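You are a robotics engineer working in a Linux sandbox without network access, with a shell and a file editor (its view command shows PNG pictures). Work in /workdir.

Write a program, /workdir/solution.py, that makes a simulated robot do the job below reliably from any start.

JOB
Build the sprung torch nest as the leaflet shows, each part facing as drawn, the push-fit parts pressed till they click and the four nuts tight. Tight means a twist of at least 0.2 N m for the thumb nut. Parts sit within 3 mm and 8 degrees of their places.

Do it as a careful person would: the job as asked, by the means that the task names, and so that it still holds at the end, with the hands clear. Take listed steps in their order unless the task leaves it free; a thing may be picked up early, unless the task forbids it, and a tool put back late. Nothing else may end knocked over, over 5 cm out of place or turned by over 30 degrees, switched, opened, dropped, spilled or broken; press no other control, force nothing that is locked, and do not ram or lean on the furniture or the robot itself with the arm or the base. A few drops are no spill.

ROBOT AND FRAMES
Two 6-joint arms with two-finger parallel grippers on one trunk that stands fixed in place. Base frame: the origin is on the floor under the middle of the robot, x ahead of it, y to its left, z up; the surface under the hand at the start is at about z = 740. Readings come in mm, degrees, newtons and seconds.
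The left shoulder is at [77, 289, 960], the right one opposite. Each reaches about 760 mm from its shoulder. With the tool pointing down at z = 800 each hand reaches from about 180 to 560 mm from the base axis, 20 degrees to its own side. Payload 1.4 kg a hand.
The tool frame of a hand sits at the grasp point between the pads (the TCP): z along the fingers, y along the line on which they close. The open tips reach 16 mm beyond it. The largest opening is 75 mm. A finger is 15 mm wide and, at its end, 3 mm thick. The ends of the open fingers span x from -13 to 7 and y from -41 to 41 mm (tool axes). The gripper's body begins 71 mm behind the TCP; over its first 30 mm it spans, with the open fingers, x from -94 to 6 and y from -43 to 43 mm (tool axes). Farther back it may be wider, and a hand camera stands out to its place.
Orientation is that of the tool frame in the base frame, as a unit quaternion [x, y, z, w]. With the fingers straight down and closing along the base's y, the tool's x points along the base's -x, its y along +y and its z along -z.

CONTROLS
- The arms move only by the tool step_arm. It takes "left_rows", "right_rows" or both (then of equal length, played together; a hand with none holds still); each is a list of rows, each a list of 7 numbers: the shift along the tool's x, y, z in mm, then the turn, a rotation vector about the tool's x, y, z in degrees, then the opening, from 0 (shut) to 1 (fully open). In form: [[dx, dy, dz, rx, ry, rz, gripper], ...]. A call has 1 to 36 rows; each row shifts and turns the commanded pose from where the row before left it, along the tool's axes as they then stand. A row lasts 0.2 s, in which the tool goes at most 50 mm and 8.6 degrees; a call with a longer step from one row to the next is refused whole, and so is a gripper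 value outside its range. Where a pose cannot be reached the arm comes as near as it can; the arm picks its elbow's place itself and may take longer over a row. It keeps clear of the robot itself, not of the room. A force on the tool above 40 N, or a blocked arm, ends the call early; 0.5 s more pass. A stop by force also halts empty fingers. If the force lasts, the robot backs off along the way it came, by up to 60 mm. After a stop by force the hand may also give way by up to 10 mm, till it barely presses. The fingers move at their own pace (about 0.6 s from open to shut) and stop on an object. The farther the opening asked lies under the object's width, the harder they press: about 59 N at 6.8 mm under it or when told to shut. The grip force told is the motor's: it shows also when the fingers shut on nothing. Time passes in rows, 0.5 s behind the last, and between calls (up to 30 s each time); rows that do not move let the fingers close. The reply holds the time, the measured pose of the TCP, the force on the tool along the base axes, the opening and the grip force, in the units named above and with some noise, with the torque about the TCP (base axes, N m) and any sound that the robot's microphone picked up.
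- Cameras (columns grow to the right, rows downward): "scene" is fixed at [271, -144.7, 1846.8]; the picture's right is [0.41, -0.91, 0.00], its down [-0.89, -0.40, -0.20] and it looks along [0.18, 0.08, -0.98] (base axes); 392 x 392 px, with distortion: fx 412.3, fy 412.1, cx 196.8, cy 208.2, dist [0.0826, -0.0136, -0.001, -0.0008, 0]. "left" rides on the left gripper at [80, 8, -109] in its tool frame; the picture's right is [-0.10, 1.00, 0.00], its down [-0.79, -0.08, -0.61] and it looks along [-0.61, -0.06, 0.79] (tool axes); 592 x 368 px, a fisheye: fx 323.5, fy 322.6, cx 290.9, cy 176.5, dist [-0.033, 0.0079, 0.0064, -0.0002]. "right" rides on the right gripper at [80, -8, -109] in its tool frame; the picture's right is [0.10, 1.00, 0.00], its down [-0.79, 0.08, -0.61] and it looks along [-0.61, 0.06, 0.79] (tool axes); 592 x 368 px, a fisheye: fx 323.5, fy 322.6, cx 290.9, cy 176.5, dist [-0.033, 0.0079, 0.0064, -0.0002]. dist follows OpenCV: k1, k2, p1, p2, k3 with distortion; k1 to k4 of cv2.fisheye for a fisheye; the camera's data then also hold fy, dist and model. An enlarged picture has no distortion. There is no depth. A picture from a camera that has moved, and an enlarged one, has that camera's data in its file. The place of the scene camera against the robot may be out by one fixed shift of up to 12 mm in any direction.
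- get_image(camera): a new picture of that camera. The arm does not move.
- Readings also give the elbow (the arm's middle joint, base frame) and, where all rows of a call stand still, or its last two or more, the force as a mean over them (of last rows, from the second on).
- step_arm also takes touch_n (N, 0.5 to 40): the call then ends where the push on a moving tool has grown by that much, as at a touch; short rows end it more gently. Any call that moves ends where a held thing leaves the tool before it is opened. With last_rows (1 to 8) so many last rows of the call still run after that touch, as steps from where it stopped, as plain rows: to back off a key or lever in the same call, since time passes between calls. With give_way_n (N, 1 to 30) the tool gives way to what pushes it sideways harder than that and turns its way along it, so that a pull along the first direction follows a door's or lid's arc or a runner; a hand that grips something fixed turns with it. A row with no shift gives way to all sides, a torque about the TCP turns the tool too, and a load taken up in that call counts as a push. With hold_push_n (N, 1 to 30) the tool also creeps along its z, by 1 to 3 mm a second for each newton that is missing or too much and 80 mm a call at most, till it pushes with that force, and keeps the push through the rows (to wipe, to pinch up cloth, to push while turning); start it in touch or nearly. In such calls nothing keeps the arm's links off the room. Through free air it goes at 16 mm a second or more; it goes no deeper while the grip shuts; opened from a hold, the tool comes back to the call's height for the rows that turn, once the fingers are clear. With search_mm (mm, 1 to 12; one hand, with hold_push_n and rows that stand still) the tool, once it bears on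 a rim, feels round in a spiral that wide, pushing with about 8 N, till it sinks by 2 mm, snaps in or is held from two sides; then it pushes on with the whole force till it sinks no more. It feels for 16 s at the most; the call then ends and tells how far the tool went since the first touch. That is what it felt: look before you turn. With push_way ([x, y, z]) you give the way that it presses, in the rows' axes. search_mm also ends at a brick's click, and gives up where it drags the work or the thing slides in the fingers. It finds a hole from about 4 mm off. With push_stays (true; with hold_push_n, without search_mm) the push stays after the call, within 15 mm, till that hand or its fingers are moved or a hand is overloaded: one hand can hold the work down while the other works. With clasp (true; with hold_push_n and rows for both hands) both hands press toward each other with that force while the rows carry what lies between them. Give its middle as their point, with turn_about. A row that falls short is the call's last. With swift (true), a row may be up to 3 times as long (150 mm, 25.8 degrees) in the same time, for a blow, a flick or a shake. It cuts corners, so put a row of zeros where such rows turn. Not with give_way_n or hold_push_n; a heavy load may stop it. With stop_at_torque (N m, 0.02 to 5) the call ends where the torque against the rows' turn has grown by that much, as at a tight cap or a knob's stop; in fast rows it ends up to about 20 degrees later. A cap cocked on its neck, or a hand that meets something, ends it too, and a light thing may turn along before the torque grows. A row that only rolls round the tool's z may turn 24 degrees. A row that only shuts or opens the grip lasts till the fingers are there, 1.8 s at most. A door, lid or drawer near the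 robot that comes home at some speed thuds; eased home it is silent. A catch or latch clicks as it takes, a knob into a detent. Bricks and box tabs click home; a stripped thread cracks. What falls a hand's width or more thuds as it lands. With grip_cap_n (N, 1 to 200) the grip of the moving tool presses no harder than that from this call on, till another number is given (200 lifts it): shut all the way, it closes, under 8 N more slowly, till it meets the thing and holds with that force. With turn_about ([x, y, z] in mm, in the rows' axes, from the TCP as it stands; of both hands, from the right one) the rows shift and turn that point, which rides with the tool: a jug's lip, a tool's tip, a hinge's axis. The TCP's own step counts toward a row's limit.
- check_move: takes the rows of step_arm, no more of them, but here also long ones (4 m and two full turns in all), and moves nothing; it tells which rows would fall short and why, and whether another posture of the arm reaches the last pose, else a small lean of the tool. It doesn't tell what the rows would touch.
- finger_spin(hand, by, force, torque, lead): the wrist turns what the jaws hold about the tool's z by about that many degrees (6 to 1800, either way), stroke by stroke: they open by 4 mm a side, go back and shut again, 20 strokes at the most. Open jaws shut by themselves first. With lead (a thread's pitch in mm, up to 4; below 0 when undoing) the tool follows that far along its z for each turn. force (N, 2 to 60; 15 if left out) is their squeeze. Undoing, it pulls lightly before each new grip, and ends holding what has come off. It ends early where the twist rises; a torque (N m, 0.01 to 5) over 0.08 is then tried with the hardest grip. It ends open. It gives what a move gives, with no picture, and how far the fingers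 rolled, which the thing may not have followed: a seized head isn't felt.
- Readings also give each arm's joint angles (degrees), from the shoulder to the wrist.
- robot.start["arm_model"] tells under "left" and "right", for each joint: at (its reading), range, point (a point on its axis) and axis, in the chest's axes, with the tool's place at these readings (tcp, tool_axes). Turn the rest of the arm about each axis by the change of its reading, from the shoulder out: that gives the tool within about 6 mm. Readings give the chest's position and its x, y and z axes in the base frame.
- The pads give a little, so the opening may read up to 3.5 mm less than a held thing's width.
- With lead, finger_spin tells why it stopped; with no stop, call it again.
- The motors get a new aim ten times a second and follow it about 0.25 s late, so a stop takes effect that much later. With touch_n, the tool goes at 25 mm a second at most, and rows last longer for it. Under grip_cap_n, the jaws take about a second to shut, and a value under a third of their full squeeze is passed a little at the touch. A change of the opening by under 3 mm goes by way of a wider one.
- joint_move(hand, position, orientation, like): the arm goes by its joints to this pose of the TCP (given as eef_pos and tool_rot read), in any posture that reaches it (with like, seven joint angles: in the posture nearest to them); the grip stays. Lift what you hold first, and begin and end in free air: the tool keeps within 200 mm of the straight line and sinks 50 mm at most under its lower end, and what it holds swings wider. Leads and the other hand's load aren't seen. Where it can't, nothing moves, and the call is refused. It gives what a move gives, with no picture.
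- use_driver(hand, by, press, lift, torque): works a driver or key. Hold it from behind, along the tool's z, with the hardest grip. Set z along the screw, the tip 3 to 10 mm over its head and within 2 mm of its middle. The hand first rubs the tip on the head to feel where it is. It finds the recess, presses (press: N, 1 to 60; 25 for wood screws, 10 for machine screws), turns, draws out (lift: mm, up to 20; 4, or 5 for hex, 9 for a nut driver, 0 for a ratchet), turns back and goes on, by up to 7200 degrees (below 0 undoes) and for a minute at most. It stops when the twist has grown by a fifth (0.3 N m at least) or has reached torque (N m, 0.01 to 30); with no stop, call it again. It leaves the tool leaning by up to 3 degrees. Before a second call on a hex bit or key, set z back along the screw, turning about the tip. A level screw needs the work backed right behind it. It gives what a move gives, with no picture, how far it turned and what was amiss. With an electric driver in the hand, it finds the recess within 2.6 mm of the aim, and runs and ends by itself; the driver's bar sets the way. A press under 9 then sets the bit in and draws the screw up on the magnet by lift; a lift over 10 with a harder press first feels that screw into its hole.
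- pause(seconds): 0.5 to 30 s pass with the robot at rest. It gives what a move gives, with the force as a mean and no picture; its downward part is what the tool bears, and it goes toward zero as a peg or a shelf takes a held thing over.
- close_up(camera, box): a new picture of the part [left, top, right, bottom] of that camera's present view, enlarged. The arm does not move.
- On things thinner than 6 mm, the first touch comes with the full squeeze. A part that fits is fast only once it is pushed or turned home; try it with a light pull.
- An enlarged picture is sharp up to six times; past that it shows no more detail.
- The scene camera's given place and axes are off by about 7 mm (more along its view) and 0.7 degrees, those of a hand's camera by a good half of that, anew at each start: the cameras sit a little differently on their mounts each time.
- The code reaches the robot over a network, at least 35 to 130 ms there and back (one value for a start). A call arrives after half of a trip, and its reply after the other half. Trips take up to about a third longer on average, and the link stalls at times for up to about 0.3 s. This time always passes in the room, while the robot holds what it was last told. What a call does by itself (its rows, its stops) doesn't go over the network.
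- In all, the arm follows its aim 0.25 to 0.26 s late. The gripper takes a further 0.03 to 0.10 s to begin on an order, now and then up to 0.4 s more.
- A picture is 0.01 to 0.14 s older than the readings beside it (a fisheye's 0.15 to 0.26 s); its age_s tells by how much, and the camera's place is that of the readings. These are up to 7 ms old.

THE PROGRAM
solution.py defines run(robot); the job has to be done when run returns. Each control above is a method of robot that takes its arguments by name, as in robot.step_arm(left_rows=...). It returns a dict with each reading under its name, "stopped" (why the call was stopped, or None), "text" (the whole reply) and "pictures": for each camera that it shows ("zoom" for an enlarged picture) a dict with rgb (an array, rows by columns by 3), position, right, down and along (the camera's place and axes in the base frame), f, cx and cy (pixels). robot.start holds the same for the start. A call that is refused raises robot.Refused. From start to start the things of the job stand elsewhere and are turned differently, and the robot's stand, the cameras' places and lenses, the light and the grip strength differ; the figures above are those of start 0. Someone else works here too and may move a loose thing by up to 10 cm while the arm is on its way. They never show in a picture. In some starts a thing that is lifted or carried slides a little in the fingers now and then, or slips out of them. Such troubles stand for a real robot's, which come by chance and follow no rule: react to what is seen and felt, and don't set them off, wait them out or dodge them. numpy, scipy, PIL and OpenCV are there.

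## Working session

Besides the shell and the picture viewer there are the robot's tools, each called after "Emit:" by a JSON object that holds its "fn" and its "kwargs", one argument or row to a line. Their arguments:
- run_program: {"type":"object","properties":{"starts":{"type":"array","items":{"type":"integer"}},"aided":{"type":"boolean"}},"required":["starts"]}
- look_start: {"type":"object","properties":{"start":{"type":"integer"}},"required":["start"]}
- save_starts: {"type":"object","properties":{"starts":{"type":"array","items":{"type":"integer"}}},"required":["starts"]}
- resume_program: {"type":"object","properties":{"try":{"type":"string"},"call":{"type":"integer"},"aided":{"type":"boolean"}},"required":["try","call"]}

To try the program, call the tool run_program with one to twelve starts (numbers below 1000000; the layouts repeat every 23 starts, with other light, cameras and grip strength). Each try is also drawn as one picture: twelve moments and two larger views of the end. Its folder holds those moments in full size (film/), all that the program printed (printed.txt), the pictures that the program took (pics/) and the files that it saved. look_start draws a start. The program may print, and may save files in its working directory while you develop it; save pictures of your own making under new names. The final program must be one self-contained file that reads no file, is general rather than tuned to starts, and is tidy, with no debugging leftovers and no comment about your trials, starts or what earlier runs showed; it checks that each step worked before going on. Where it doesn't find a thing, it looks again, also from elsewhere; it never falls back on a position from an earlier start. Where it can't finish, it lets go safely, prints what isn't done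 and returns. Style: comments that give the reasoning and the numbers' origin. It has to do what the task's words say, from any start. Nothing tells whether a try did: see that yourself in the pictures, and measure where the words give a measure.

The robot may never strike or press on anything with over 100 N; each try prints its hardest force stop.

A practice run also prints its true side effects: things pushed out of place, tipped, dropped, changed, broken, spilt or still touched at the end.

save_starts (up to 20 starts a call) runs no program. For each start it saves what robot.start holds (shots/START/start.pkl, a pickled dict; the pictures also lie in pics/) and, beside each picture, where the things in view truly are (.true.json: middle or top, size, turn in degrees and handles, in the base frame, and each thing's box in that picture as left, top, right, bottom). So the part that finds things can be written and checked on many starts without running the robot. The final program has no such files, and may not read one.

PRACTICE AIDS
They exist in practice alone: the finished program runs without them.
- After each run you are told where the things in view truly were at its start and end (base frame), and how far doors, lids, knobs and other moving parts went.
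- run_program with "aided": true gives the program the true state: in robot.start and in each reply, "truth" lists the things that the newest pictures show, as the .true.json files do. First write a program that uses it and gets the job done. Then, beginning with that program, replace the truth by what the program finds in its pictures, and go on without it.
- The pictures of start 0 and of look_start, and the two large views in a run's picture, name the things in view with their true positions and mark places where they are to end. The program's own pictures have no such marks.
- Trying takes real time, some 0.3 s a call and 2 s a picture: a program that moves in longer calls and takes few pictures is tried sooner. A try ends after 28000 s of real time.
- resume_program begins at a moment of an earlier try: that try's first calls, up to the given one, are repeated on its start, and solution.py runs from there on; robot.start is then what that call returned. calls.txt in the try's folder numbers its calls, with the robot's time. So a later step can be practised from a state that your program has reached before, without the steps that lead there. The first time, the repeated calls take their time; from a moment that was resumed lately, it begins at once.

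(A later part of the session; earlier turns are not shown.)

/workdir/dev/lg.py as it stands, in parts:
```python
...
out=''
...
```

```bash
cd /workdir; cat src/30_view.py src/50_arm.py
```

```text
# ---------------------------------------------------------------- pictures and pose fitting

class View:
    """One picture with its lens. Points are in the camera's frame: x right, y down, z along."""
    BARE = 323.5                    # focal length of a hand camera's own picture, from the task

    def __init__(self, pic):
        self.focal = np.array([pic["f"], pic.get("fy", pic["f"])])
        self.centre = np.array([pic["cx"], pic["cy"]])
        self.model, self.dist = pic.get("model"), pic.get("dist")
        self.given = pose(pic["position"], Rotation.from_matrix(np.c_[pic["right"], pic["down"], pic["along"]]).as_matrix())
        self.rgb = cv2.GaussianBlur(pic["rgb"].astype(np.float32), (0, 0), 0.7)
        self.size = np.array(self.rgb.shape[1::-1])
        # Brightness and two colour differences. Colour counts for more, as shadows leave it alone.
        mix = np.array([[0.3, 0.5, 0.2], [1.2, -1.2, 0], [0, -1.2, 1.2]], np.float32)
        self.tint = cv2.transform(self.rgb, mix)

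    def pixel(self, Y):
        if self.model == "fisheye":
            r = np.maximum(np.hypot(Y[..., 0], Y[..., 1]), 1e-9)
            a = np.arctan2(r, Y[..., 2])
            xy = Y[..., :2] * (a * np.polyval([*self.dist[::-1], 1], a * a) / r)[..., None]
        else:
            xy = Y[..., :2] / np.maximum(Y[..., 2:], 1e-3)
            if self.dist is not None:
                k1, k2, p1, p2, k3 = self.dist
                x, y, r2 = xy[..., 0], xy[..., 1], (xy ** 2).sum(-1)
                s = np.polyval([k3, k2, k1, 1], np.minimum(r2, 2))
                xy = np.stack([x * s + 2 * p1 * x * y + p2 * (r2 + 2 * x * x),
                               y * s + p1 * (r2 + 2 * y * y) + 2 * p2 * x * y], -1)
        return xy * self.focal + self.centre

    def ray(self, u):
        """Unit rays of pixels: the lens law undone by iteration."""
        want = (np.asarray(u, float) - self.centre) / self.focal
        xy = want.copy()
        for _ in range(8):
            if self.model == "fisheye":
                a = np.linalg.norm(xy, axis=-1, keepdims=True)
                Y = np.concatenate([xy * np.sinc(a / math.pi), np.cos(a)], -1)
            else:
                Y = np.concatenate([xy, np.ones_like(xy[..., :1])], -1)
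            xy = xy + want - (self.pixel(Y) - self.centre) / self.focal
        return unit(Y)

    def inside(self, u, margin=2):
        return ((u >= margin) & (u <= self.size - 1 - margin)).all(-1)

    @staticmethod
    def sample(image, u):
        flat = u.reshape(-1, 2).astype(np.float32)
        rows = np.vstack([flat, np.zeros((-len(flat) % 512, 2), np.float32)]).reshape(-1, 512, 2)
        out = cv2.remap(image, rows, None, cv2.INTER_LINEAR, borderMode=cv2.BORDER_REPLICATE)
        return out.reshape(-1, *image.shape[2:])[:len(flat)].reshape(*u.shape[:-1], *image.shape[2:])

    def silhouette(self, shape, T, grow=0):
        """The pixels that a shape at pose T covers, made wider by grow pixels."""
        mask = np.zeros(self.rgb.shape[:2], np.uint8)
        for skin in shape.skins:
            Y = apply(T, skin)
            Y = Y[unit(Y)[:, 2] > 0.05]
            if len(Y) > 2:
                cv2.fillConvexPoly(mask, cv2.convexHull(np.round(self.pixel(Y)).astype(np.int32)), 1)
        return cv2.dilate(mask, np.ones((2 * grow + 1,) * 2, np.uint8)) > 0

    def trace(self, shape, T, cover=(), most=500):
        """The visible edge points of a shape at pose T: points, pixels, inward normals, tones, weights.
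        cover lists the (shape, pose) of things that may stand in front; they get 1.5 mm of margin."""
        eye = inv(T)[:3, 3]
        E = shape.outline(eye)
        Y = apply(T, E[:, :3])
        keep = (Y[:, 2] > 20) & self.inside(self.pixel(Y), 3)
        E = E[keep][::max(1, keep.sum() // (2 * most))]
        E = E[~shape.hides(eye, E[:, :3])]
        for other, To in cover:
            E = E[~other.hides(inv(To)[:3, 3], apply(inv(To) @ T, E[:, :3]), 1.5)]
        u = self.pixel(apply(T, E[:, :3]))
        along = self.pixel(apply(T, E[:, :3] + 0.1 * E[:, 3:6])) - u
        n = unit(along)[:, ::-1] * [1, -1]
        n *= np.where(((self.pixel(apply(T, E[:, :3] + 0.1 * E[:, 6:9])) - u) * n).sum(1) < 0, -1, 1)[:, None]
        # An edge seen end on crowds its points together: they count by the length that shows.
        length = np.linalg.norm(along, axis=1)
        weight = E[:, 10] * np.minimum(1, length / max(np.median(length), 1e-9)) if len(E) else length
        return E[:, :3], u, n, E[:, 9], weight

    def contrast(self, u, n, tone, steps):
        """Strength of an edge at each of these steps along each normal, in grey levels a pixel."""
        at = u[:, None] + steps[:, None] * n[:, None]
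        slope = (self.sample(self.tint, at + 0.75 * n[:, None]) - self.sample(self.tint, at - 0.75 * n[:, None])) / 1.5
        return np.linalg.norm(slope, axis=-1) * (slope[..., 0] * tone[:, None] >= 0)


class Fit:
    """A fitted pose in the camera's frame, the share of the edges that were found where it puts
    them, and the information matrix of a nudge in the shape's own frame."""

    def __init__(self, T, share=0.0, info=None):
        self.T, self.share, self.info = T, share, np.zeros((6, 6)) if info is None else info


def refine(views, shape, T, slack, cover=(), reach=4.0, prior=None):
    """Moves a shape till its edges lie on those of the pictures, all from one camera place.
    slack: expected error of the prior pose, three mm and three degrees in the shape's frame.
    reach: how far from the edges T may be, in pixels of the bare camera."""
    prior = T if prior is None else prior
    hold = np.diag(1 / np.r_[slack[:3], np.radians(slack[3:])] ** 2)
    fit = Fit(T)
    for far in [reach * k for k in (1, 0.7, 0.45, 0.3, 0.2) if reach * k > 1] + [1.0, 0.7, 0.7]:
        rows = []
        for view in views:
            P, u, n, tone, weight = view.trace(shape, T, cover)
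            if len(P) < 8:
                continue
            zoom = view.focal[0] / View.BARE
            span = max(2.0, far * zoom)
            steps = np.arange(-span - 0.5, span + 0.6, 0.5)
            g = view.contrast(u, n, tone, steps)
            # The strongest peak wins, with a leaning to near ones; a parabola gives its exact place.
            peak = (g[:, 1:-1] >= g[:, :-2]) & (g[:, 1:-1] > g[:, 2:])
            vote = np.sqrt(g[:, 1:-1]) * peak * np.exp(-0.7 * (steps[1:-1] / span) ** 2)
            k, i = vote.argmax(1) + 1, np.arange(len(g))
            lo, mid, hi = g[i, k - 1], g[i, k], g[i, k + 1]
            s = steps[k] + 0.25 * (lo - hi) / np.minimum(lo - 2 * mid + hi, -1e-6)
            seen = np.clip((mid - 1.5) / 4, 0, 1) * (vote.max(1) > 0)      # grain reaches about 1.5
            Y = apply(T, P)
            pull = np.stack([((view.pixel(Y + 0.01 * T[:3, a]) - u) * n).sum(1) / 0.01 for a in range(3)], 1)
            # Points of one picture err together, so a whole picture counts as some 40 of them.
            sigma = 0.25 + 0.09 * zoom
            rows.append((np.c_[pull, np.cross(P, pull)] / sigma, s * (seen > 0) / sigma, seen, weight,
                         weight * min(1, 40 / weight.sum()), np.full(len(s), max(1.2, 0.3 * span / sigma))))
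        if not rows:
            return Fit(T)
        A, r, seen, weight, count, scale = (np.concatenate(c) for c in zip(*rows))
        off, x = six(inv(prior) @ T), np.zeros(6)
        for _ in range(4):
            w = count * seen / (1 + ((r - A @ x) / scale) ** 2) ** 2
            info = A.T @ (A * w[:, None])
            x = np.linalg.solve(info + hold, A.T @ (w * r) - hold @ off)
        T = T @ nudge(x)
        fit = Fit(T, float((weight * np.minimum(1, 2 * seen) * (np.abs(r - A @ x) < 2.2)).sum() / weight.sum()), info)
    return fit


def slide(view, shape, T, span, cover=(), best=1, scored=False, steps=28):
    """Finds a shape up to span pixels from where T puts it: its outline is slid over the picture.
    Gives the best few poses, each T swung about the camera."""
    _, u, n, tone, weight = view.trace(shape, T, cover, 5 * steps)
    if len(u) < 8:
        return [(T, 0.0) if scored else T]
    step = max(1.0, span / steps)
    soft = cv2.GaussianBlur(view.tint, (0, 0), 0.6 * step)
    grid = np.arange(-span, span + 0.1, step)
    d = np.stack(np.meshgrid(grid, grid), -1)
    at = u + d[:, :, None]
    slope = view.sample(soft, at + step * n) - view.sample(soft, at - step * n)
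    g = np.linalg.norm(slope, axis=-1) * (slope[..., 0] * tone >= 0)
    score = ((g / (g + 15)) * view.inside(at) * weight).sum(-1).astype(np.float32)
    tops = np.argwhere(score >= cv2.dilate(score, np.ones((5, 5))))
    tops = sorted(tops, key=lambda k: -score[tuple(k)])[:best]
    mid = view.ray(u.mean(0))
    poses = [pose(R=turn(np.cross(mid, view.ray(u.mean(0) + d[tuple(k)])))) @ T for k in tops]
    return [(S, score[tuple(k)] / weight.sum()) for S, k in zip(poses, tops)] if scored else poses
# ---------------------------------------------------------------- driving a soft arm

class Trouble(Exception):
    """A step did not work out; the message says what was seen or felt."""


class Missing(Trouble):
    """A thing is not where it was seen."""


class Stopped(Trouble):
    """The robot ended a move early."""


def blend(A, B, s):
    """The pose at the share s of the straight way from A to B."""
    return pose(A[:3, 3] + s * (B[:3, 3] - A[:3, 3]), A[:3, :3] @ turn(s * unturn(inv(A) @ B)))


class Arm(Limb):
    """Each joint is a spring behind dry friction: it trails its command by a fixed angle in the
    way that it last moved, and bends under load. The commands make up for both."""
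    DRAG = np.radians([0.25, 0.8, 0.5, 0.35, 0.3, 0.25])    # command less reading in slow free moves
    LEAST = np.radians([0.025, 0.03, 0.04, 0.06, 0.08, 0.15])   # turns that shift the tool by 0.25 mm
    JITTER = np.r_[[0.55] * 3, np.radians([0.1] * 3)]        # scatter of where a call ends
    STIFF = np.array([80e3, 80e3, 80e3, 10e3, 10e3, 10e3])  # N mm a radian, from pressing on the bench
    FINE = [1, 3, 4]                                        # shoulder and wrist; the elbow moves in jerks of 4 mm
    FULL = 75.0                                             # the largest opening

    def __init__(self, robot, side, belief):
        super().__init__(side, robot.start, belief)
        self.robot, self.reply = robot, robot.start
        self.aim, self.way = self.q.copy(), np.zeros(6)
        self.trail = np.r_[np.zeros(6), self.DRAG]          # each joint's bias and drag, as learnt so far
        self.doubt = np.diag(np.r_[np.radians([0.15] * 6), 0.3 * self.DRAG] ** 2)
        self.opening = self.width = min(self.FULL, robot.start[side + "_gripper_width"])
        self.bend = np.zeros(6)                             # the part of the command that bears a load
        self.weight, self.burden = 0.0, np.zeros(3)         # of a heavy part, in N, and its place in the tool's frame
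        self.clicked = False

    def sag(self, q):
        """How far the part in the hand bends each joint."""
        if not self.weight:
            return np.zeros(6)
        T, J = self.links.chain(q)
        return J.T @ np.r_[UP, np.cross(T[:3, :3] @ self.burden, UP)] * self.weight / self.STIFF

    def take(self, reply):
        q = self.links.solve(self.read_pose(reply))
        self.belief.fade(self, norm(q - self.q))
        self.reply, self.q, self.width = reply, q, reply[self.side + "_gripper_width"]

    def listen(self, reply):
        """A push fit snaps as it goes home, and pops if it comes out again."""
        for line in reply["text"].splitlines():
            if line.startswith("heard:"):
                log('  ' + line)  #D
                self.clicked = ("snap" in line or "click" in line or self.clicked) and not line.endswith("pop")
        return reply

    def send(self, aims, openings, **options):
        """Plays joint commands, one a row; a step beyond a row's 50 mm or 8.6 degrees is split."""
        rows, ends = [], []
        A = self.links.chain(self.aim)[0]
        for aim, opening in zip(aims, openings):
            start, step = ends[-1] if ends else self.aim, six(inv(A) @ self.links.chain(aim)[0])
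            parts = math.ceil(max(norm(step[:3]) / 46, math.degrees(norm(step[3:])) / 8, 1e-9))
            for k in range(1, parts + 1):
                ends.append(start + (aim - start) * k / parts)
                B = self.links.chain(ends[-1])[0]
                step, A = six(inv(A) @ B), B
                rows.append([*step[:3].tolist(), *np.degrees(step[3:]).tolist(), min(1.0, float(opening) / self.FULL)])
        for i in range(0, len(rows), 36):
            reply = self.robot.step_arm(**{self.side + "_rows": rows[i:i + 36]}, **options)
            self.aim, self.opening = ends[i:i + 36][-1], rows[i:i + 36][-1][6] * self.FULL
            self.take(reply)
            self.listen(reply)
            if reply["stopped"]:
                self.aim, self.bend = self.q.copy(), np.zeros(6)
                raise Stopped(reply["stopped"])
            if "out of reach" in reply["text"]:
                # The command stays where the arm got to, which only the reading tells.
                self.aim, self.bend = self.q + self.trail[:6] + self.way * self.trail[6:], np.zeros(6)
                raise Trouble(f"the {self.side} arm fell short")

    def commands(self, path, force=(0, 0, 0), torque=(0, 0, 0), start=None):
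        """Commands that lead the joints along a path, while the tool comes to exert a force and torque."""
        aims, last, aim = [], (self.q if start is None else start).copy(), self.aim - self.bend
        bend, before = self.links.chain(path[-1])[1].T @ np.r_[force, torque] / self.STIFF, self.bend - self.sag(last)
        for k, q in enumerate(path, 1):
            goes = np.abs(q - last) > self.LEAST
            self.way = np.where(goes, np.sign(q - last), self.way)
            aim = np.where(goes, q + self.trail[:6] + self.way * self.trail[6:], aim)
            last = np.where(goes, q, last)
            aims.append(aim + self.sag(q) + before + (bend - before) * k / len(path))
        self.bend = bend + self.sag(path[-1])
        return aims

    def follow(self, path, opening=None, **load):
        """Moves through joint readings, one a row, while pressing on something."""
        aims = self.commands(path, **load)
        self.send(aims, [self.opening if opening is None else opening] * len(aims))

    def glide(self, path, opening=None):
        """The same in free air, where the joints' trailing is learnt anew. They are left in the middle
        of their friction, so that none of them lets go later."""
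        before, aims = self.q, self.commands(path)
        aims += [aims[-1], aims[-1], path[-1] + self.trail[:6] + self.bend]
        self.send(aims, [self.opening if opening is None else opening] * len(aims))
        self.learn_trail(aims[-2] - self.bend, before, np.vstack([before, path])[-5:][0])
        self.way = np.zeros(6)

    def learn_trail(self, aim, before, recent):
        """A Kalman step from the joints that were sliding when the move ended."""
        self.doubt[:6, :6] += np.diag((0.2 * self.DRAG) ** 2) * min(1, 0.1 + norm(self.q - before))
        slid = (self.q - recent) * self.way > 3 * self.LEAST
        H = np.c_[np.eye(6), np.diag(self.way)][slid]
        spread = np.linalg.pinv(self.links.chain(self.q)[1])[slid] * self.JITTER
        noise = spread @ spread.T + np.diag((0.15 * self.DRAG[slid]) ** 2)
        gain = self.doubt @ H.T @ np.linalg.inv(H @ self.doubt @ H.T + noise)
        self.trail += gain @ ((aim - self.q)[slid] - H @ self.trail)
        self.doubt -= gain @ H @ self.doubt

    def trim(self, goal, P):
        """A small, exact move toward goal, as far as it goes without the elbow. The place of the point P and
        the turn about the vertical count most: a lean of 1 degree weighs as much as 0.7 mm."""
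        T, use = self.tool(), [0, 1, 3, 4, 5]
        J = np.vstack([self.rates(P), self.links.chain(self.q)[1][3:]])[:, use]
        weights = np.array([1, 1, 0.6, 40, 40, 90])
        q = self.q.copy()
        q[use] += np.linalg.lstsq(J * weights[:, None], weights * np.r_[apply(goal @ inv(T), P) - P, unturn(goal @ inv(T))], rcond=None)[0]
        self.glide(np.array([q]))

    def creep(self, turns, forces):
        """Turns only the fine joints, from where they stand, while pressing down with these forces.
        A joint that has been still for three rows rests in the middle of its friction."""
        steps = np.zeros((len(turns), 6))
        steps[:, self.FINE] = turns
        moves = np.sign(np.diff(steps, axis=0, prepend=0))
        for k in (1, 2):
            moves[1:] = np.where(moves[1:] == 0, moves[:-1], moves[1:])
        bends = self.sag(self.q) - np.outer(forces, self.links.chain(self.q)[1][2] / self.STIFF)
        self.way, self.bend = moves[-1], bends[-1]
        self.send(self.q + steps + self.trail[:6] + moves * self.trail[6:] + bends, [self.opening] * len(steps))

    def peck(self, P, mouth, sway, force):
        """Sets the point P down just short of mouth, wipes it outward with about 1 N and a sway to
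        both sides, so that it drops in where it passes the mouth, and presses it on with force."""
        rates, out = self.rates(P)[:, self.FINE], unit((P - self.links.foot) * [1, 1, 0])
        down = np.array([-1 / rates[2, 0], 0, 0])           # a millimetre of the shoulder's arc
        land = np.linalg.solve(rates, mouth - 1.5 * out - P)
        clear = min(land[0] / down[0], P[2] - mouth[2])
        lift = max(5, 4 - clear) if clear < 2.5 else 0
        aimed, borne = land * [0, 1, 1] - lift * down, land + 4 * down
        turns = [*np.linspace(0 * down, -lift * down, 4)[[1, 2, 3, 3] if lift else []]]
        turns += [*np.linspace(-lift * down, aimed, 3)[[1, 2, 2]], *np.linspace(aimed, borne, 3 + int((borne - aimed)[0] / down[0] / 2.2))[1:]]
        k = np.arange(1, 29)[:, None]
        wipe = out * 3 * np.minimum(k / 20, 1) + np.cross(UP, out) * sway * np.sin(k * math.pi / 4) - UP * np.maximum(k / 28, (k - 18) / 2.5)
        turns += [*(borne + np.linalg.solve(rates, wipe.T).T)]
        self.creep(turns, force * np.clip(np.arange(-len(turns), 0) / 7 + 1.2, 0, 1))

    def press(self, P, force):
        """Presses the point P down, a little along the fingers, which spares the soft wrist.
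        False, with nothing done, if a joint would bend by over 8 degrees: at 10 the robot calls it blocked."""
        way = unit(0.6 * self.tool()[:3, 2] - UP)
        arm = P - self.tool()[:3, 3]
        if np.abs(self.rates(P).T @ way * force / self.STIFF).max() > math.radians(8):
            return False
        self.follow([self.q] * 4, force=force * way, torque=np.cross(arm, force * way))
        return True

    def rates(self, P):
        """How a point of the room that rides with the tool moves with each joint, mm a radian."""
        J = self.links.chain(self.q)[1]
        return J[:3] + np.cross(J[3:].T, P - self.tool()[:3, 3]).T

    def line(self, goal, pace, start=None):
        """Joints along the straight way of the tool to goal, pace mm a row."""
        start = self.tool() if start is None else start
        step = six(inv(start) @ goal)
        n = math.ceil(max(norm(step[:3]), 300 * norm(step[3:]), 1e-9) / pace)
        return self.joints(np.array([blend(start, goal, k / n) for k in range(1, n + 1)]))

    def miss(self, goal):
        """How far the tool is from goal, with half a finger's length of leverage on its turn."""
        step = six(inv(self.tool()) @ goal)
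        return norm(step[:3]) + 30 * norm(step[3:])

    def set_opening(self, opening):
        self.send([self.aim], [opening])

    def grasp(self, width, name):
        """Shuts the fingers on something so wide; the pads give by about 1.5 mm."""
        self.set_opening(0)
        log('  width', self.width, width)  #D
        if abs(self.width + 1.5 - width) > 3.5:
            raise Missing(f"the fingers closed on {self.width:.0f} mm, not on the {name}")

    def ease(self):
        """Takes the load off the joints where they stand, so that the hand won't jump when it lets go."""
        self.bend, self.way = self.sag(self.q), np.zeros(6)
        self.send([self.q + self.trail[:6] + self.bend], [self.opening])
```

```bash
cd /workdir; cat src/40_kin.py dev/harness.py dev/core.py dev/full.py dev/why.py dev/early.py dev/ed.py
```

```text
# ---------------------------------------------------------------- arm geometry

def spin(axis, a):
    """Rotation matrices about one coordinate axis for an array of angles."""
    i, j = (axis + 1) % 3, (axis + 2) % 3
    R = np.zeros(np.shape(a) + (3, 3))
    R[..., axis, axis] = 1
    R[..., i, i] = R[..., j, j] = np.cos(a)
    R[..., j, i] = np.sin(a)
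    R[..., i, j] = -R[..., j, i]
    return R


class Links:
    """An arm in closed form, with its lengths taken from the robot's own arm model. The joints are
    swivel, shoulder, elbow (0 when straight), wrist pitch, wrist yaw and roll, in radians."""
    # The stated ranges (the bent forearm moves two of them by 14 degrees) less 4 degrees for friction.
    # The swivel stays over the bench; the elbow is neither straight nor folded against the trunk.
    LOW = np.radians([-75, -60, 10, -70, -84, -114])
    HIGH = np.radians([75, 110, 135, 98, 84, 114])

    def __init__(self, model, chest):
        P = np.array(model["point"])[[0, 1, 3, 4, 5, 6]] + chest
        A = unit(np.array(model["axis"])[[0, 1, 3, 4, 5, 6]])
        self.foot = np.r_[P[0, :2], P[1, 2]]
        wrist = P[5] + A[5] * ((P[4] - P[5]) @ A[5])        # where the last two axes cross

        def across(v):
            return norm(v - A[1] * (v @ A[1]))
        self.lengths = np.array([across(P[1] - self.foot), across(P[2] - P[1]), across(P[3] - P[2]), across(wrist - P[3])])
        self.tcp = np.array(model["tool_axes"]) @ (np.array(model["tcp"]) + chest - wrist)

    def chain(self, q):
        """The tool's pose and its Jacobian (mm and radians a radian, base axes)."""
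        swivel = spin(2, q[0])
        slopes = np.r_[math.pi / 2, np.cumsum(q[1:4])]
        P = self.foot + np.cumsum(self.lengths[:, None] * np.c_[np.sin(slopes), np.zeros(4), np.cos(slopes)], 0) @ swivel.T
        pitched = swivel @ spin(1, slopes[3])
        R = pitched @ spin(0, q[4]) @ spin(2, q[5])
        p = P[3] + R @ self.tcp
        axes = np.array([UP, *[swivel[:, 1]] * 3, pitched[:, 0], R[:, 2]])
        return pose(p, R), np.vstack([np.cross(axes, p - np.array([self.foot, *P, P[3]])).T, axes.T])

    def solve(self, T):
        """Joints for an array of poses; out of reach, the elbow comes out negative."""
        W = T[..., :3, 3] - T[..., :3, :3] @ self.tcp - self.foot
        swivel = np.arctan2(W[..., 1], W[..., 0])
        Q = spin(2, -swivel) @ T[..., :3, :3]
        slope = np.arctan2(Q[..., 0, 2], Q[..., 2, 2]) % (2 * math.pi)
        l0, l1, l2, l3 = self.lengths
        r, z = np.hypot(W[..., 0], W[..., 1]) - l0 - l3 * np.sin(slope), W[..., 2] - l3 * np.cos(slope)
        bend = (r * r + z * z - l1 * l1 - l2 * l2) / (2 * l1 * l2)
        elbow = np.arccos(np.clip(bend, -1, 1))
        shoulder = np.arctan2(r, z) - np.arctan2(l2 * np.sin(elbow), l1 + l2 * np.cos(elbow))
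        return np.stack([swivel, shoulder, np.where(bend > 1, 1 - bend, elbow), slope - shoulder - elbow,
                         -np.arcsin(np.clip(Q[..., 1, 2], -1, 1)), np.arctan2(Q[..., 1, 0], Q[..., 1, 1])], -1)

    @classmethod
    def room(cls, q):
        """Degrees left to the nearest joint limit."""
        return np.degrees(np.minimum(q - cls.LOW, cls.HIGH - q).min(-1))


class Belief:
    """A Kalman filter for where the hands truly are. Each arm has 24 unknowns: joint offsets, sag
    of the three pitch joints, a shift of the whole arm, the camera's seat, and a remainder that
    holds only near the present posture. The last three unknowns are the nest base's place."""
    OFFSET, SAG, SHIFT, SEAT, REST = slice(0, 6), slice(6, 9), slice(9, 12), slice(12, 18), slice(18, 24)
    SPREAD = np.r_[np.radians([0.5, 0.7, 0.7, 3, 2, 2, 0.5, 0.5, 0.5]), [12] * 3,
                   [5] * 3, np.radians([0.3] * 3), [1.0] * 3, np.radians([0.2] * 3)]
    LOOSE = np.array([60.0, 60.0, 0.3])        # how little is known of a base that is newly found

    def __init__(self):
        self.x = np.zeros(51)
        self.P = np.diag(np.r_[self.SPREAD, self.SPREAD, self.LOOSE] ** 2)

    def base(self, x=None):
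        x = self.x if x is None else x
        return pose((x[48], x[49], TABLE), yaw=math.degrees(x[50]))

    def put_base(self, B, spread):
        self.x[48:] = B[0, 3], B[1, 3], math.radians(yaw_of(B))
        self.P[48:], self.P[:, 48:] = 0, 0
        self.P[48:, 48:] = np.diag(np.square(spread))

    def loosen(self, mm, degrees):
        """The base may have been pushed by about so much."""
        self.P[48:, 48:] += np.diag([mm, mm, math.radians(degrees)]) ** 2

    def fade(self, arm, angle):
        """The remainder is forgotten as the joints travel; 0.6 rad is about a hand's width of travel.
        Even the least move stirs the play in the gears."""
        i = np.arange(18, 24) + arm.first
        keep = 0.85 * math.exp(-angle / 0.6)
        self.x[i] *= keep
        self.P[i] *= keep
        self.P[:, i] *= keep
        self.P[i, i] += (1 - keep ** 2) * self.SPREAD[self.REST] ** 2

    def learn(self, predict, fit, gate=40.0):
        """Takes in a fit whose pose predict(x) should give. False if it is too unlikely."""
        x = self.x.copy()
        noise = np.linalg.inv(fit.info + np.eye(6) * 1e-4) + np.diag([0.1] * 3 + [5e-4] * 3) ** 2
        for _ in range(3):
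            r = six(inv(fit.T) @ predict(x))
            H = np.stack([(six(inv(fit.T) @ predict(x + 1e-5 * e)) - r) / 1e-5 for e in np.eye(51)], 1)
            miss = -r - H @ (self.x - x)
            S = H @ self.P @ H.T + noise
            K = np.linalg.solve(S, H @ self.P).T
            x = self.x + K @ miss
            if np.abs(r[:3]).max() < 3:
                break
        self.surprise = float(miss @ np.linalg.solve(S, miss))
        if self.surprise > gate:
            return False
        self.x, self.P = x, self.P - K @ S @ K.T
        return True


class Limb:
    """An arm's geometry with the errors that the belief holds for it."""

    def __init__(self, side, start, belief):
        self.side, self.belief, self.first = side, belief, 0 if side == "left" else 24
        self.links = Links(start["arm_model"][side], np.array(start["chest position"]))
        self.seat = inv(self.read_pose(start)) @ View(start["pictures"][side]).given
        self.q = self.links.solve(self.read_pose(start))

    def read_pose(self, reply):
        return pose(reply[self.side + "_eef_pos"], Rotation.from_quat(reply[self.side + "_tool_rot"]).as_matrix())

    def errors(self, x=None):
        return (self.belief.x if x is None else x)[self.first:self.first + 24]

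    @staticmethod
    def slant(q, e):
        """Joint errors at q: the offsets, and sag by how level the link behind each joint lies."""
        d = np.broadcast_to(e[Belief.OFFSET], q.shape).copy()
        d[..., 1:4] += e[Belief.SAG] * np.sin(np.cumsum(q[..., 1:4], -1))
        return d

    def tool(self, q=None, x=None):
        """The tool's true pose at these joint readings."""
        q, e = self.q if q is None else q, self.errors(x)
        return shifted(self.links.chain(q + self.slant(q, e))[0], e[Belief.SHIFT]) @ nudge(e[Belief.REST])

    def mount(self, x=None):
        return self.seat @ nudge(self.errors(x)[Belief.SEAT])

    def camera(self, x=None):
        return self.tool(x=x) @ self.mount(x)

    def joints(self, T):
        """The joint readings that put the tool truly at T (an array of poses)."""
        e = self.errors()
        T = T @ inv(nudge(e[Belief.REST]))
        T[..., :3, 3] -= e[Belief.SHIFT]
        q = self.links.solve(T)
        return q - self.slant(q - self.slant(q, e), e)
from core import *
import core,time,io,traceback
class Spy:
    def __init__(s,robot,n=0): s.r=robot; s.start=robot.start; s.n=n; s.last=robot.start; s.f=open('texts.txt','w',buffering=1)
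    def __getattr__(s,k):
        def call(**a):
            s.n+=1; r=getattr(s.r,k)(**a); s.last=r; core.STATE['t']=r.get('time',core.STATE['t']); core.STATE['n']=s.n
            s.f.write('#%d %s %s\n%s\n'%(s.n,k,{x:(len(v) if x.endswith('rows') else v) for x,v in a.items()},r['text'])); return r
        return call
GLOB={id(k):('k',i) for i,k in enumerate(LEAFLET)}; GLOB.update({id(k.shape):('s',i) for i,k in enumerate(LEAFLET)})
def save(job,name):
    class P(pickle.Pickler):
        def persistent_id(s,o): return ('r',0) if isinstance(o,Spy) else GLOB.get(id(o))
    with open('ck_%04d_%s.pkl'%(job.robot.n,name.replace(' ','_')),'wb') as f: P(f).dump(job)
def load(path,robot):
    class U(pickle.Unpickler):
        def persistent_load(s,p): return robot if p[0]=='r' else LEAFLET[p[1]] if p[0]=='k' else LEAFLET[p[1]].shape
    return U(open(path,'rb')).load()
def begin(robot,resume=None):
    sys.stdout=open('out.txt','w',buffering=1); core.STATE['show']=True
    if resume:
        f=glob.glob('/workdir/runs/%s/ck_%04d_*.pkl'%resume)[0]; job=load(f,Spy(robot,resume[1])); fresh=Job.__new__(Job)
        for a in job.arms:
            for k,v in dict(weight=0.0,burden=np.zeros(3),clicked=False).items(): a.__dict__.setdefault(k,v)
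        job.__dict__.setdefault('busy',job.arms[1])
        for t in job.bench.things:
            t.__dict__.setdefault('retaken',False); t.__dict__.setdefault('tight',False)
            if hasattr(t,'host'): t.fitted=t.host is not None; del t.host
        return job
    return Job(Spy(robot))
def todo(job):
    for kind in LEAFLET:
        for seat in kind.seats:
            t=job.bench.seated(kind,seat)
            if t is None or kind is NUT and not t.tight: yield kind,seat
def truth(job,*names):
    r=job.robot.get_image(camera='scene')
    return [(t['name'],t['centre'],t['yaw'],t.get('tilt')) for t in r.get('truth',[]) if any(n in t['name'] for n in names)]
import glob,os,pickle,sys
_d=os.path.dirname(os.path.abspath(__file__))
for _f in sorted(glob.glob(_d+'/../src/*.py')):
    exec(compile(open(_f).read(),_f,'exec'))
from mont import mont
np.set_printoptions(precision=2,suppress=True,linewidth=170)
def draw(view,items,scale=1,crop=None,flip=True):
    im=np.clip(view.rgb[:,:,::-1],0,255).astype(np.uint8).copy()
    if scale!=1: im=cv2.resize(im,None,fx=scale,fy=scale,interpolation=cv2.INTER_CUBIC)
    for it in items:
        sh,T=it[:2]; cover=it[2] if len(it)>2 else ()
        _,u,n,_,_=view.trace(sh,T,cover,300)
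        for x,y in np.round((u+.5)*scale-.5).astype(int): im[y,x]=(255,0,255)
    return im[::-1,::-1].copy() if flip else im
import time as _time
STATE=dict(t=0,n=0,k=0,show=False,t0=_time.time())
def log(*a): print('[%d %.0fs r%.0f c%.0f]'%(STATE['n'],STATE['t'],_time.time()-STATE['t0'],_time.process_time()),*a)
def mmdeg(T): x=six(T); return np.r_[x[:3],np.degrees(x[3:])].round(1)
def describe(arm,T):
    z=T[:3,2]; y=T[:3,1]; h=math.degrees(math.atan2(-y[0],y[1])); t=math.degrees(math.atan2(z[0]*math.cos(math.radians(h))+z[1]*math.sin(math.radians(h)),-z[2]))
    return '(%.0f,%.0f) h%.0f t%.0f q%s'%(T[0,3],T[1,3],h,t,np.degrees(arm.joints(T[None])[0]).round().astype(int))
def show(name,view,items,data=None):
    if not STATE['show']: return
    os.makedirs('dbg',exist_ok=True); base='dbg/%04d_%s'%(STATE['n'],name)
    cv2.imwrite(base+'.jpg',draw(view,items),[1,85])
    if data is not None: pickle.dump(data,open(base+'.pkl','wb'))
def spy(job,tw):
    if not STATE.get('spy') or tw<0.14: return ''
    r=job.robot.get_image(camera='scene'); 
    return [(t['centre'],t['yaw']) for t in r.get('truth',[]) if 'nut' in t['name'] and t['centre'][2]>790 or 'base' in t['name']]
import sys; sys.path.insert(0,'/workdir/dev')
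from harness import *
def run(robot):
    job=begin(robot)
    try:
        job.eyes.survey(); save(job,'survey')
        for kind,seat in todo(job): job.install(kind,seat); save(job,kind.name)
    except Exception: traceback.print_exc(file=sys.stdout)
    try: job.recover(False)
    except Exception: traceback.print_exc(file=sys.stdout)
    log('END',job.left_to_do())
from harness import *
import glob
def last(run):
    f=sorted(glob.glob('/workdir/runs/%s/ck_*.pkl'%run))[-1]; job=load(f,None); return job
def plot(job,name):
    import cv2
    b=job.bench; im=np.full((700,1000,3),255,np.uint8)
    def px(p): return int(500-p[1]),int(850-p[0])
    for shape,T in b.standing():
        for x,y,hx,hy,r,top in shape.prisms:
            if r and not hx and not hy: cv2.circle(im,px(apply(T,[x,y,0])),int(r),(0,0,200),1)
            else: cv2.polylines(im,[np.array([px(apply(T,[a,c,0])) for a,c in rect(hx+r,hy+r,x,y)])],True,(0,0,0),1)
    for t in b.things:
        if not t.fitted: cv2.putText(im,t.kind.name.split()[-1],px(t.T[:3,3]),0,0.4,(200,0,0))
    G=plane(150,850,-500,500,2,0); d=np.abs(b.beyond(G))<1
    for p in G[d]: im[min(699,px(p)[1]),min(999,px(p)[0])]=(0,150,0)
    cv2.imwrite('/workdir/v/%s.png'%name,im)
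if __name__=='__main__':
  for run in sys.argv[1:]:
    job=last(run); b=job.bench; kind,seat=next(todo(job)); print('==',run,kind.name,job.belief.base()[:2,3],yaw_of(job.belief.base()))
    plot(job,'why_'+run)
    for th in b.loose(kind):
        take=b.options(kind,th.T,b.HOVER,True,b.PLAY_OPEN,th); free=b.options(kind,th.T,b.HOVER,True)
        print(' loose',th.T[:3,3],'take',take.min((1,2)),'free',free.min((1,2)),'room',b.elbow_room(th.T[None,:3,3],th))
    for k,s in todo(job):
        if k is kind:
            give=b.options(kind,job.belief.base()@s,kind.depth+15,TILTS[:,None]<60,b.PLAY_RELEASE,th); print(' seat',(job.belief.base()@s)[:2,3],give.min((1,2)))
from core import *
import time
from see1 import RUNS
class R:
    def __init__(s,d): s.start=d['start']
def surveyed(run):
    f=f'/workdir/runs/{run}/job.pkl'
    d=pickle.load(open(f'/workdir/runs/{run}/data.pkl','rb')); job=Job(R(d)); arms={a.side:a for a in job.arms}
    def tour(v):
        out=[]
        for h,q,w,p,_ in d['pics']: a=arms[h]; a.q=q; a.width=w; out.append(Shot(a,p))
        return out
    if os.path.exists(f):
        x,L=pickle.load(open(f,'rb')); job.belief.x[:]=x; job.bench.things[:]=[Thing(LEAFLET[i],T) for i,T in L]; job.bench.fence_in()
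    else:
        job.eyes.tour=tour; job.eyes.survey(); pickle.dump((job.belief.x,[(LEAFLET.index(t.kind),t.T) for t in job.bench.things]),open(f,'wb'))
    return job
if __name__=='__main__':
  import core; core.log=lambda *a:None
  for run in RUNS:
    job=surveyed(run); b=job.bench; print('==',run,job.belief.base()[:2,3])
    def take(t): return b.options(t.kind,t.T,b.HOVER,True,b.PLAY_OPEN,t).min()
    first={t:take(t) for t in b.things}
    for kind in LEAFLET:
        for seat in kind.seats:
            if not b.loose(kind): continue
            th=min(b.loose(kind),key=take); c=take(th)
            if c>4 or first[th]>4: print('   ',kind.name,th.T[:2,3],apply(inv(job.belief.base()),th.T[:3,3])[:2],'first %.1f then %.1f'%(first[th],c))
            th.fitted,th.T=True,seat
def sub(f,a,b,n=1):
    f='/workdir/src/'+f if '/' not in f else f
    s=open(f).read(); assert s.count(a)>=1,(f,a); open(f,'w').write(s.replace(a,b) if n==0 else s.replace(a,b,n))
def between(f,a,b,new):
    f='/workdir/src/'+f if '/' not in f else f
    s=open(f).read(); i=s.index(a); j=s.index(b,i) if b else len(s); open(f,'w').write(s[:i]+new+s[j:])
```

```bash
cd /workdir; for s in 0 1 2 3 4 11; do tail -n 1 runs/039_start$s/out.txt | cut -c1-150; grep -c -E "^#[0-9]+ (get_image|close_up)" runs/039_start$s/texts.txt; done; cat dev/early4.py dev/fitpl.py dev/data.py dev/lg.py; grep RUNS dev/see1.py | head -3
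```

```text
[964 1833s r3312 c191] END ['thumb nut', 'thumb nut', 'sensor', 'ring', 'tube']
291
[1328 2450s r4145 c208] END ['thumb nut', 'sensor', 'ring', 'tube']
436
[642 1232s r2445 c117] END ['thumb nut', 'thumb nut', 'sensor', 'ring', 'tube']
163
[235 465s r690 c57] END ['guide bush', 'guide bush', 'guide bush', 'guide bush', 'thumb nut', 'thumb nut', 'thumb nut', 'thumb nut', 'sensor', 'ring',
83
[228 455s r673 c57] END ['guide bush', 'guide bush', 'guide bush', 'guide bush', 'thumb nut', 'thumb nut', 'thumb nut', 'thumb nut', 'sensor', 'ring',
75
[425 818s r1387 c98] END ['thumb nut', 'thumb nut', 'thumb nut', 'thumb nut', 'sensor', 'ring', 'tube']
158
from early import *
import core,copy
job=surveyed('016_start2'); b=job.bench; rng=np.random.default_rng(1)
b.fence=ConvexHull(np.array(rect(400,450,400,0))).equations.astype(np.float32)
T2=np.array([30,35,38,41,44,47,50,52,54,56,58]); H2=np.arange(-70,71,5)
def best(th,low,tilts,heads,play=6):
    G=th.T@np.array([grasp(low,h-yaw_of(th.T),t) for t in tilts for h in heads]); out=np.inf
    for arm in b.arms:
        c=np.maximum(b.strain(arm,G),b.strain(arm,np.array([shifted(g,UP*22) for g in G]))); ok=np.isfinite(c)
        if ok.any(): out=min(out,(c[ok]+b.crowding(arm,G[ok],26+2*play,th)).min())
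    return out
R_=[]
for i in range(120):
    B=pose((rng.uniform(520,600),rng.uniform(-160,-50),TABLE),yaw=rng.uniform(-98,-82)); job.belief.put_base(B,(1,1,.01))
    T=B@pose((rng.uniform(-130,130),rng.uniform(85,165),0))
    if T[0,3]>728: continue
    th=Thing(NUT,pose(T[:3,3])); b.things[:]=[th]
    r=[best(th,6,TILTS,HEADINGS),best(th,6,T2,H2),best(th,9,T2,H2),best(th,18,T2,H2)]
    if r[0]>12:
        cs=[]
        for a in range(0,360,45):
            job.belief.put_base(shifted(B,42*np.array([math.cos(math.radians(a)),math.sin(math.radians(a)),0])),(1,1,.01)); cs.append(best(th,6,TILTS,HEADINGS))
        r.append(min(cs)); print(T[:2,3],apply(inv(B),T[:3,3])[:2],np.array(r),45*np.argmin(cs))
    else: r.append(r[0])
    R_.append(r)
R_=np.array(R_); print(len(R_),'inf',(~np.isfinite(R_)).mean(0),'>12',(R_>12).mean(0))
from data import *
from dims import dimfit
RUNS=['039_start%d'%i for i in (0,1,2,3,4,11)]
def plates():
    out=[]
    for run in RUNS:
        for d in sights(run):
            if d['hand'] and d['hand']['kind']=='plate': out.append(d)
    return out
def best(d,shape,rng,n=10):
    T0=d['hand']['T']; cov=cover_of(d,False); fs=[]
    for i in range(n):
        T=T0@nudge(np.r_[rng.normal(0,3,2),rng.normal(0,1),np.radians(rng.normal(0,.7,3))]*(i>0))
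        fs.append(refine([d['whole']],shape,T,[10,10,10,4,4,4],cov,10,T0))
    return sorted(fs,key=lambda f:-f.share)
if __name__=='__main__':
    rng=np.random.default_rng(0); D=plates(); ref={}
    for d in D:
        fs=best(d,PLATE.shape,rng,6); f=refine([d['zoom'],d['whole']],PLATE.shape,fs[0].T,[10,10,10,4,4,4],cover_of(d,False),1.5); ref[d['run'],d['n']]=f.T
        print(d['run'],d['n'],np.array([x.share for x in fs]),round(f.share,2),mmdeg(inv(d['hand']['T'])@f.T),'spread %.1f'%max(norm((x.T-fs[0].T)[:3,3]) for x in fs),'zoom %.1f'%(d['zoom'].focal[0]/323))
    pickle.dump(ref,open('/tmp/plref.pkl','wb'))
from core import *
import json
def pictures(run):
    d='/workdir/runs/%s/'%run
    calls=[l.split() for l in open(d+'texts.txt') if l.startswith('#')]
    ns=[int(c[0][1:]) for c in calls if c[1] in('get_image','close_up')]
    fs=[f for f in sorted(glob.glob(d+'pics/*.png'),key=lambda f:int(os.path.basename(f).split('_')[0])) if not os.path.basename(f).startswith('000')]
    assert len(ns)==len(fs),(len(ns),len(fs))
    return dict(zip(ns,fs))
def view(f):
    p=json.load(open(f[:-4]+'.json')); p['rgb']=cv2.imread(f)[:,:,::-1]; return View(p)
KIND={k.name:k for k in LEAFLET}
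def sights(run):
    P=pictures(run); out=[]
    for f in sorted(glob.glob('/workdir/runs/%s/dbg/*_sight.pkl'%run)):
        n=int(os.path.basename(f)[:4]); s=pickle.load(open(f,'rb')); h=f.replace('_sight','_hand')
        h=pickle.load(open(h,'rb')) if os.path.exists(h) else None
        out.append(dict(run=run,n=n,whole=view(P[n-1]),zoom=view(P[n]),B=s['T'],hand=h,s=s))
    return out
def cover_of(d,held=True):
    h=d['hand']; return [(gripper_shape(h['width']),inv(h['mount']))]+([(KIND[h['kind']].shape,h['T'])] if held else [])
import sys,re
# lg.py run [from-call] [to-call]: one compact line per leg
f='/workdir/runs/%s/out.txt'%sys.argv[1]; a=int(sys.argv[2]) if len(sys.argv)>2 else 0; b=int(sys.argv[3]) if len(sys.argv)>3 else 1e9
out=''
def v(s): return [float(x) for x in re.findall(r'-?\d+\.?\d*(?:e[-+]?\d+)?',s)]
for l in open(f):
    m=re.match(r'\[(\d+) (\d+)s r\d+ c\d+\]\s+(.*)',l)
    if not m:
        if l.strip() and not l.startswith(' '): out+='\n'+l.strip()[:200]
        continue
    n,t,r=int(m[1]),m[2],m[3]
    if not a<=n<=b: continue
    snd=''.join('♪'+s[:12] for s in re.findall(r"'([^']+)'",r.split('] [')[-1])) if r.endswith("']") else ''
    if r.startswith('leg'): out+='\n%d %ss '%(n,t)+re.sub(r' q\[[^]]*\]','',r[4:])+' |'
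    elif r.startswith('locate'): x=v(r); out+=' L%.2f'%max(v(r.split(']')[0]))
    elif r.startswith('seen'): x=v(r); out+=' (%.1f,%.1f,c%.1f,%.0f°)%s'%(x[0],x[1],x[6],(x[3]**2+x[4]**2+x[5]**2)**.5,snd)
    elif r.startswith('down'): out+=' down%.1f%s'%(v(r)[2],snd)
    elif r.startswith('pressed'): x=v(r); out+=' P%d:%.1f%s'%(x[0],x[3],snd)
    elif r.startswith('examine'): x=v(r); out+=' E%.2f/z%.1f'%(x[0],x[3])
    elif r.startswith('twist'): out+=' %.2f'%v(r)[0]
    elif r.startswith('SEATED'): out+=' SEATED'
    elif r.startswith('in hand'):
        x=v(r); d=(x[1]**2+x[2]**2+x[3]**2)**.5
        if d>1.5 or x[0]<.5: out+=' h%.2f/%.1f'%(x[0],d)
    elif r.startswith('sight'):
        x=v(r); d=(x[1]**2+x[2]**2+x[3]**2)**.5
        if d>5 or x[0]<.55: out+=' s%.2f/%.1f'%(x[0],d)
    elif r.startswith(('surprise','at grasp','width','base','first fits','front')) or re.match(r'[a-z ]+ \[(\(|\])',r) and not r.startswith('stock'): pass
    elif r.startswith('stock'): out+='\n%d %ss stock %d'%(n,t,r.count('array'))
    else: out+=' '+r[:110]
print(out)
RUNS=['016_start%d'%i for i in(0,1,2,5,6,8,10,11)]+['015_start%d'%i for i in(3,7,9)]
    for run in RUNS:
```

```bash
cd /workdir; python3 - <<'E'
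import re
for s in (1,0):
  last=None
  for l in open('runs/039_start%d/out.txt'%s):
    m=re.match(r'\[(\d+) (\d+)s r(\d+) c(\d+)\]',l)
    if m:
        n,t,r,c=map(int,m.groups())
        if last is None: last=(n,t,r,c)
        if r-last[2]>400: print(s,r,'calls/s %.2f robot/real %.2f cpu %.2f'%((n-last[0])/(r-last[2]),(t-last[1])/(r-last[2]),(c-last[3])/(r-last[2]))); last=(n,t,r,c)
E
nproc; python3 dev/lg.py 039_start0 | cut -c1-260
```

```text
1 476 calls/s 0.36 robot/real 0.73 cpu 0.09
1 884 calls/s 0.32 robot/real 0.57 cpu 0.06
1 1292 calls/s 0.24 robot/real 0.47 cpu 0.03
1 1695 calls/s 0.27 robot/real 0.49 cpu 0.03
1 2097 calls/s 0.18 robot/real 0.39 cpu 0.01
1 2512 calls/s 0.27 robot/real 0.50 cpu 0.06
1 2925 calls/s 0.18 robot/real 0.40 cpu 0.03
1 3330 calls/s 0.29 robot/real 0.49 cpu 0.04
1 3745 calls/s 0.53 robot/real 0.92 cpu 0.06
0 467 calls/s 0.33 robot/real 0.70 cpu 0.09
0 872 calls/s 0.38 robot/real 0.71 cpu 0.06
0 1280 calls/s 0.28 robot/real 0.49 cpu 0.05
0 1686 calls/s 0.24 robot/real 0.53 cpu 0.04
0 2100 calls/s 0.21 robot/real 0.38 cpu 0.03
0 2507 calls/s 0.23 robot/real 0.44 cpu 0.02
0 2918 calls/s 0.36 robot/real 0.61 cpu 0.06
2

22 36s stock 19
22 36s limit switch right last (353,-170) h40 t25 (563,-116) h5 t25 | L0.87
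24 54s limit switch right [ 375. -150.] (363,-168) h59 t10 (375,-150) h-30 t10 | L0.80 put down [-3.8  4.  -0.2  0.8  0.6  0.1]
34 74s limit switch right last (368,-154) h60 t25 (563,-115) h-15 t25 | L0.89 (0.5,-1.6,c11.4,1°) peck (1.6,4.6,c0.4,1°) rests 0.5 peck (3.1,3.9,c0.2,1°) rests 0.3 peck (3.7,3.1,c0.1,0°) rests 0.2 peck (3.7,4.3,c0.0,0°) rests 0.0 peck (2.6,4.3,c-0.0,1°) rests 
74 160s stop buffer right last (556,10) h30 t30 (512,-104) h25 t30 | L0.98 (-0.3,2.7,c12.7,1°) peck (-0.3,0.0,c-10.8,1°) heard: snap down1.1♪snap SEATED E1.00/z0.0
94 196s stop buffer right last (345,52) h50 t30 (612,-131) h15 t30 | L0.97 (2.4,0.9,c12.5,0°) peck heard: snap (0.2,0.6,c-12.3,0°)♪snap SEATED E0.95/z-0.2
111 227s red spring right last (489,38) h40 t25 (471,-127) h25 t25 | L0.89 (-1.3,-0.2,c13.3,0°) peck (-1.4,-0.8,c-14.7,2°) down-0.3 SEATED E0.75/z0.2
129 261s red spring left last (439,249) h80 t40 (487,-56) h-35 t40 | L0.87 s0.67/6.1 (-3.5,-1.7,c5.6,1°) peck (-0.5,-1.7,c-15.7,1°) down0.3 SEATED s0.50/2.1 E0.69/z0.6
148 301s blue spring right last (424,28) h40 t35 (634,-174) h15 t35 | L0.88 (-1.5,1.8,c15.9,1°) peck (-1.1,-1.2,c-22.1,2°) down-0.6 SEATED E0.73/z0.3
167 339s blue spring left [425. 150.] (420,176) h-20 t10 (425,150) h-20 t10 | L0.87 put down [-3.9  1.1 -1.4  0.4  0.9  0.1]
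180 364s blue spring right last (417,146) h50 t40 (651,-108) h15 t40 | L0.88 (-1.1,0.2,c5.7,1°) peck (-1.1,-1.3,c-18.3,2°) down-0.3 SEATED E0.73/z0.0
199 399s plate left [375. 100.] (644,127) h-7 t40 (370,104) h-40 t40 | L0.66 h0.62/1.5 put down [-0.6  2.2 -1.   0.5  0.2  0.1]
214 433s plate right last (377,98) h140 t30 (564,-121) h75 t30 | L0.76 (-0.3,0.1,c5.8,1°) peck (-2.3,-1.7,c-19.7,1°) (0.8,-0.2,c-29.4,0°) worst 1.3 (0.8,-0.3,c-29.6,0°) worst 1.0 SEATED E0.80/z-0.1
241 482s guide bush right last (356,-44) h40 t10 (473,-126) h24 t10 | L0.00
Trouble with the guide bush: the guide bush is not where it was seen nest 0.76 [-1.   0.1 -0.7 -0.   0.2  0.1]
266 527s stock 18
292 572s stock 19
292 572s guide bush right last (432,-0) h40 t10 (472,-126) h25 t10 | L0.91 (-1.1,0.4,c12.5,1°) peck s0.53/1.2 (-0.1,0.4,c-18.0,2°) down6.5 P7:5.2 P11:4.3 P14:3.4 SEATED E0.88/z6.0
Trouble with the guide bush: the guide bush stands 6.0 mm above its seat
317 617s guide bush right last (473,-126) h24 t10 (472,-126) h24 t10 | L0.89 (0.5,0.8,c12.0,1°) peck (-0.3,0.2,c-16.0,1°) down-0.0 P7:-1.2 P11:-1.9 P14:-2.6 SEATED E0.85/z-0.0
338 648s guide bush right last (751,-377) h-20 t53 (629,-174) h14 t53 | L0.82
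340 654s guide bush right last (759,-387) h-10 t53 (629,-174) h14 t53 | L0.80 h0.82/4.3 s0.54/1.2 (3.4,0.8,c16.3,2°) s0.50/2.1 (-1.6,0.6,c6.7,1°) peck (-0.0,0.1,c-14.2,2°) down6.1 P7:5.2 P11:3.4 SEATED E0.86/z5.8
Trouble with the guide bush: the guide bush stands 5.8 mm above its seat
367 700s guide bush right last (633,-173) h4 t35 (633,-174) h14 t35 | L0.95 (0.9,0.1,c15.4,1°) peck s0.48/2.7 (0.1,-0.2,c-18.8,1°) down-1.8 P7:-2.8 P11:-4.1 P14:-4.9 SEATED E0.87/z-0.0
388 734s guide bush right last (508,153) h60 t45 (649,-108) h14 t45 | L0.85 (-2.3,1.7,c12.7,0°) peck (-0.2,-0.1,c-16.3,2°) down-1.1 P7:-2.3 P11:-4.2 P14:-5.3 SEATED s0.54/5.4 E0.75/z-0.1
411 776s guide bush right last (319,-295) h-80 t30 (488,-63) h34 t30 | L0.91 (-1.0,-4.2,c12.2,0°) peck (0.4,0.1,c-15.4,3°) down0.8 P7:-0.0 P11:-0.7 P14:-1.7 SEATED s0.46/1.4 E0.92/z0.8
434 823s thumb nut right last (494,-287) h40 t0 (474,-126) h-26 t0 | L0.86 (0.3,3.1,c9.4,1°) peck (-0.5,-0.7,c-5.8,1°) down1.1 SEATED E0.87/z0.8 strokes right 10 460.0 320.0 E0.91/z0.5 0.11 0.05 0.09 0.10 E0.87/z-1.3 0.11 0.06 0.08 0.09 E0.87/z0.2 0.08 0.11 0.
563 1088s thumb nut right last (622,-245) h10 t35 (633,-173) h15 t35 | L0.89 (-2.0,3.1,c7.2,1°) peck (-1.9,0.2,c-6.3,1°) down-0.6 SEATED E0.79/z-0.7 strokes right 45 440.0 340.0 E0.87/z-0.7 0.17 0.19 0.15 0.07 s0.52/1.6 E0.46/z0.2 0.16 0.15 0.22 0.16 E0.89/z-0
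Trouble with the thumb nut: the nest is not where it was nest 0.64 [-1.4 -1.  -1.2  0.   0.1 -0.3]
722 1394s stock 18
748 1441s stock 19 strokes right 45 440.0 330.0 E0.87/z-2.1 0.13 0.10 0.16 0.08 0.09 0.15 0.10 0.18 -0.04 0.21 0.17 0.18 0.29 0.40 0.58 E0.90/z-0.1
777 1479s thumb nut right last (673,-288) h-30 t45 (650,-111) h24 t45 | L0.91 (-1.5,1.4,c12.1,1°) peck (5.0,-1.0,c-4.0,1°) down3.8 SEATED E0.12/z0.0
Trouble with the thumb nut: the thumb nut is not on its seat nest 0.63 [-1.6  0.3 -0.9  0.   0.1 -0.1]
820 1557s stock 17
846 1604s stock 18
846 1604s thumb nut right [400. -25.] (474,-344) h10 t0 (402,-24) h40 t0 | L0.89 put down [ 5.8  4.7  1.6  0.5 -2.  -0.3]
856 1634s thumb nut right last (397,-23) h40 t45 (648,-109) h14 t45 | L0.91 h0.93/2.5 s0.49/2.6 (-5.8,0.4,c2.0,4°) (-1.1,-0.1,c1.2,1°) peck (4.5,1.2,c-3.6,2°) rests -3.9 peck (4.1,0.9,c-3.0,2°) rests -2.9 h0.88/2.1 (2.1,1.5,c4.3,1°) peck (2.5,-1.7,c-3.2,1°) ha
Trouble with the thumb nut: the thumb nut is not on its seat nest 0.64 [-0.4  0.6 -1.4 -0.   0.2 -0.5]
922 1759s stock 18
948 1807s stock 18
Trouble with the thumb nut: no hand can bring the thumb nut to its place
Trouble with the thumb nut: no hand can bring the thumb nut to its place
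Trouble with the thumb nut: no hand can bring the thumb nut to its place
Trouble with the thumb nut: no hand can bring the thumb nut to its place
Trouble with the thumb nut: no hand can bring the thumb nut to its place
Trouble with the thumb nut: no hand can bring the thumb nut to its place
Trouble with the thumb nut: no hand can bring the thumb nut to its place
Traceback (most recent call last):
core.Trouble: ten tries did not fit the thumb nut END ['thumb nut', 'thumb nut', 'sensor', 'ring', 'tube']
```

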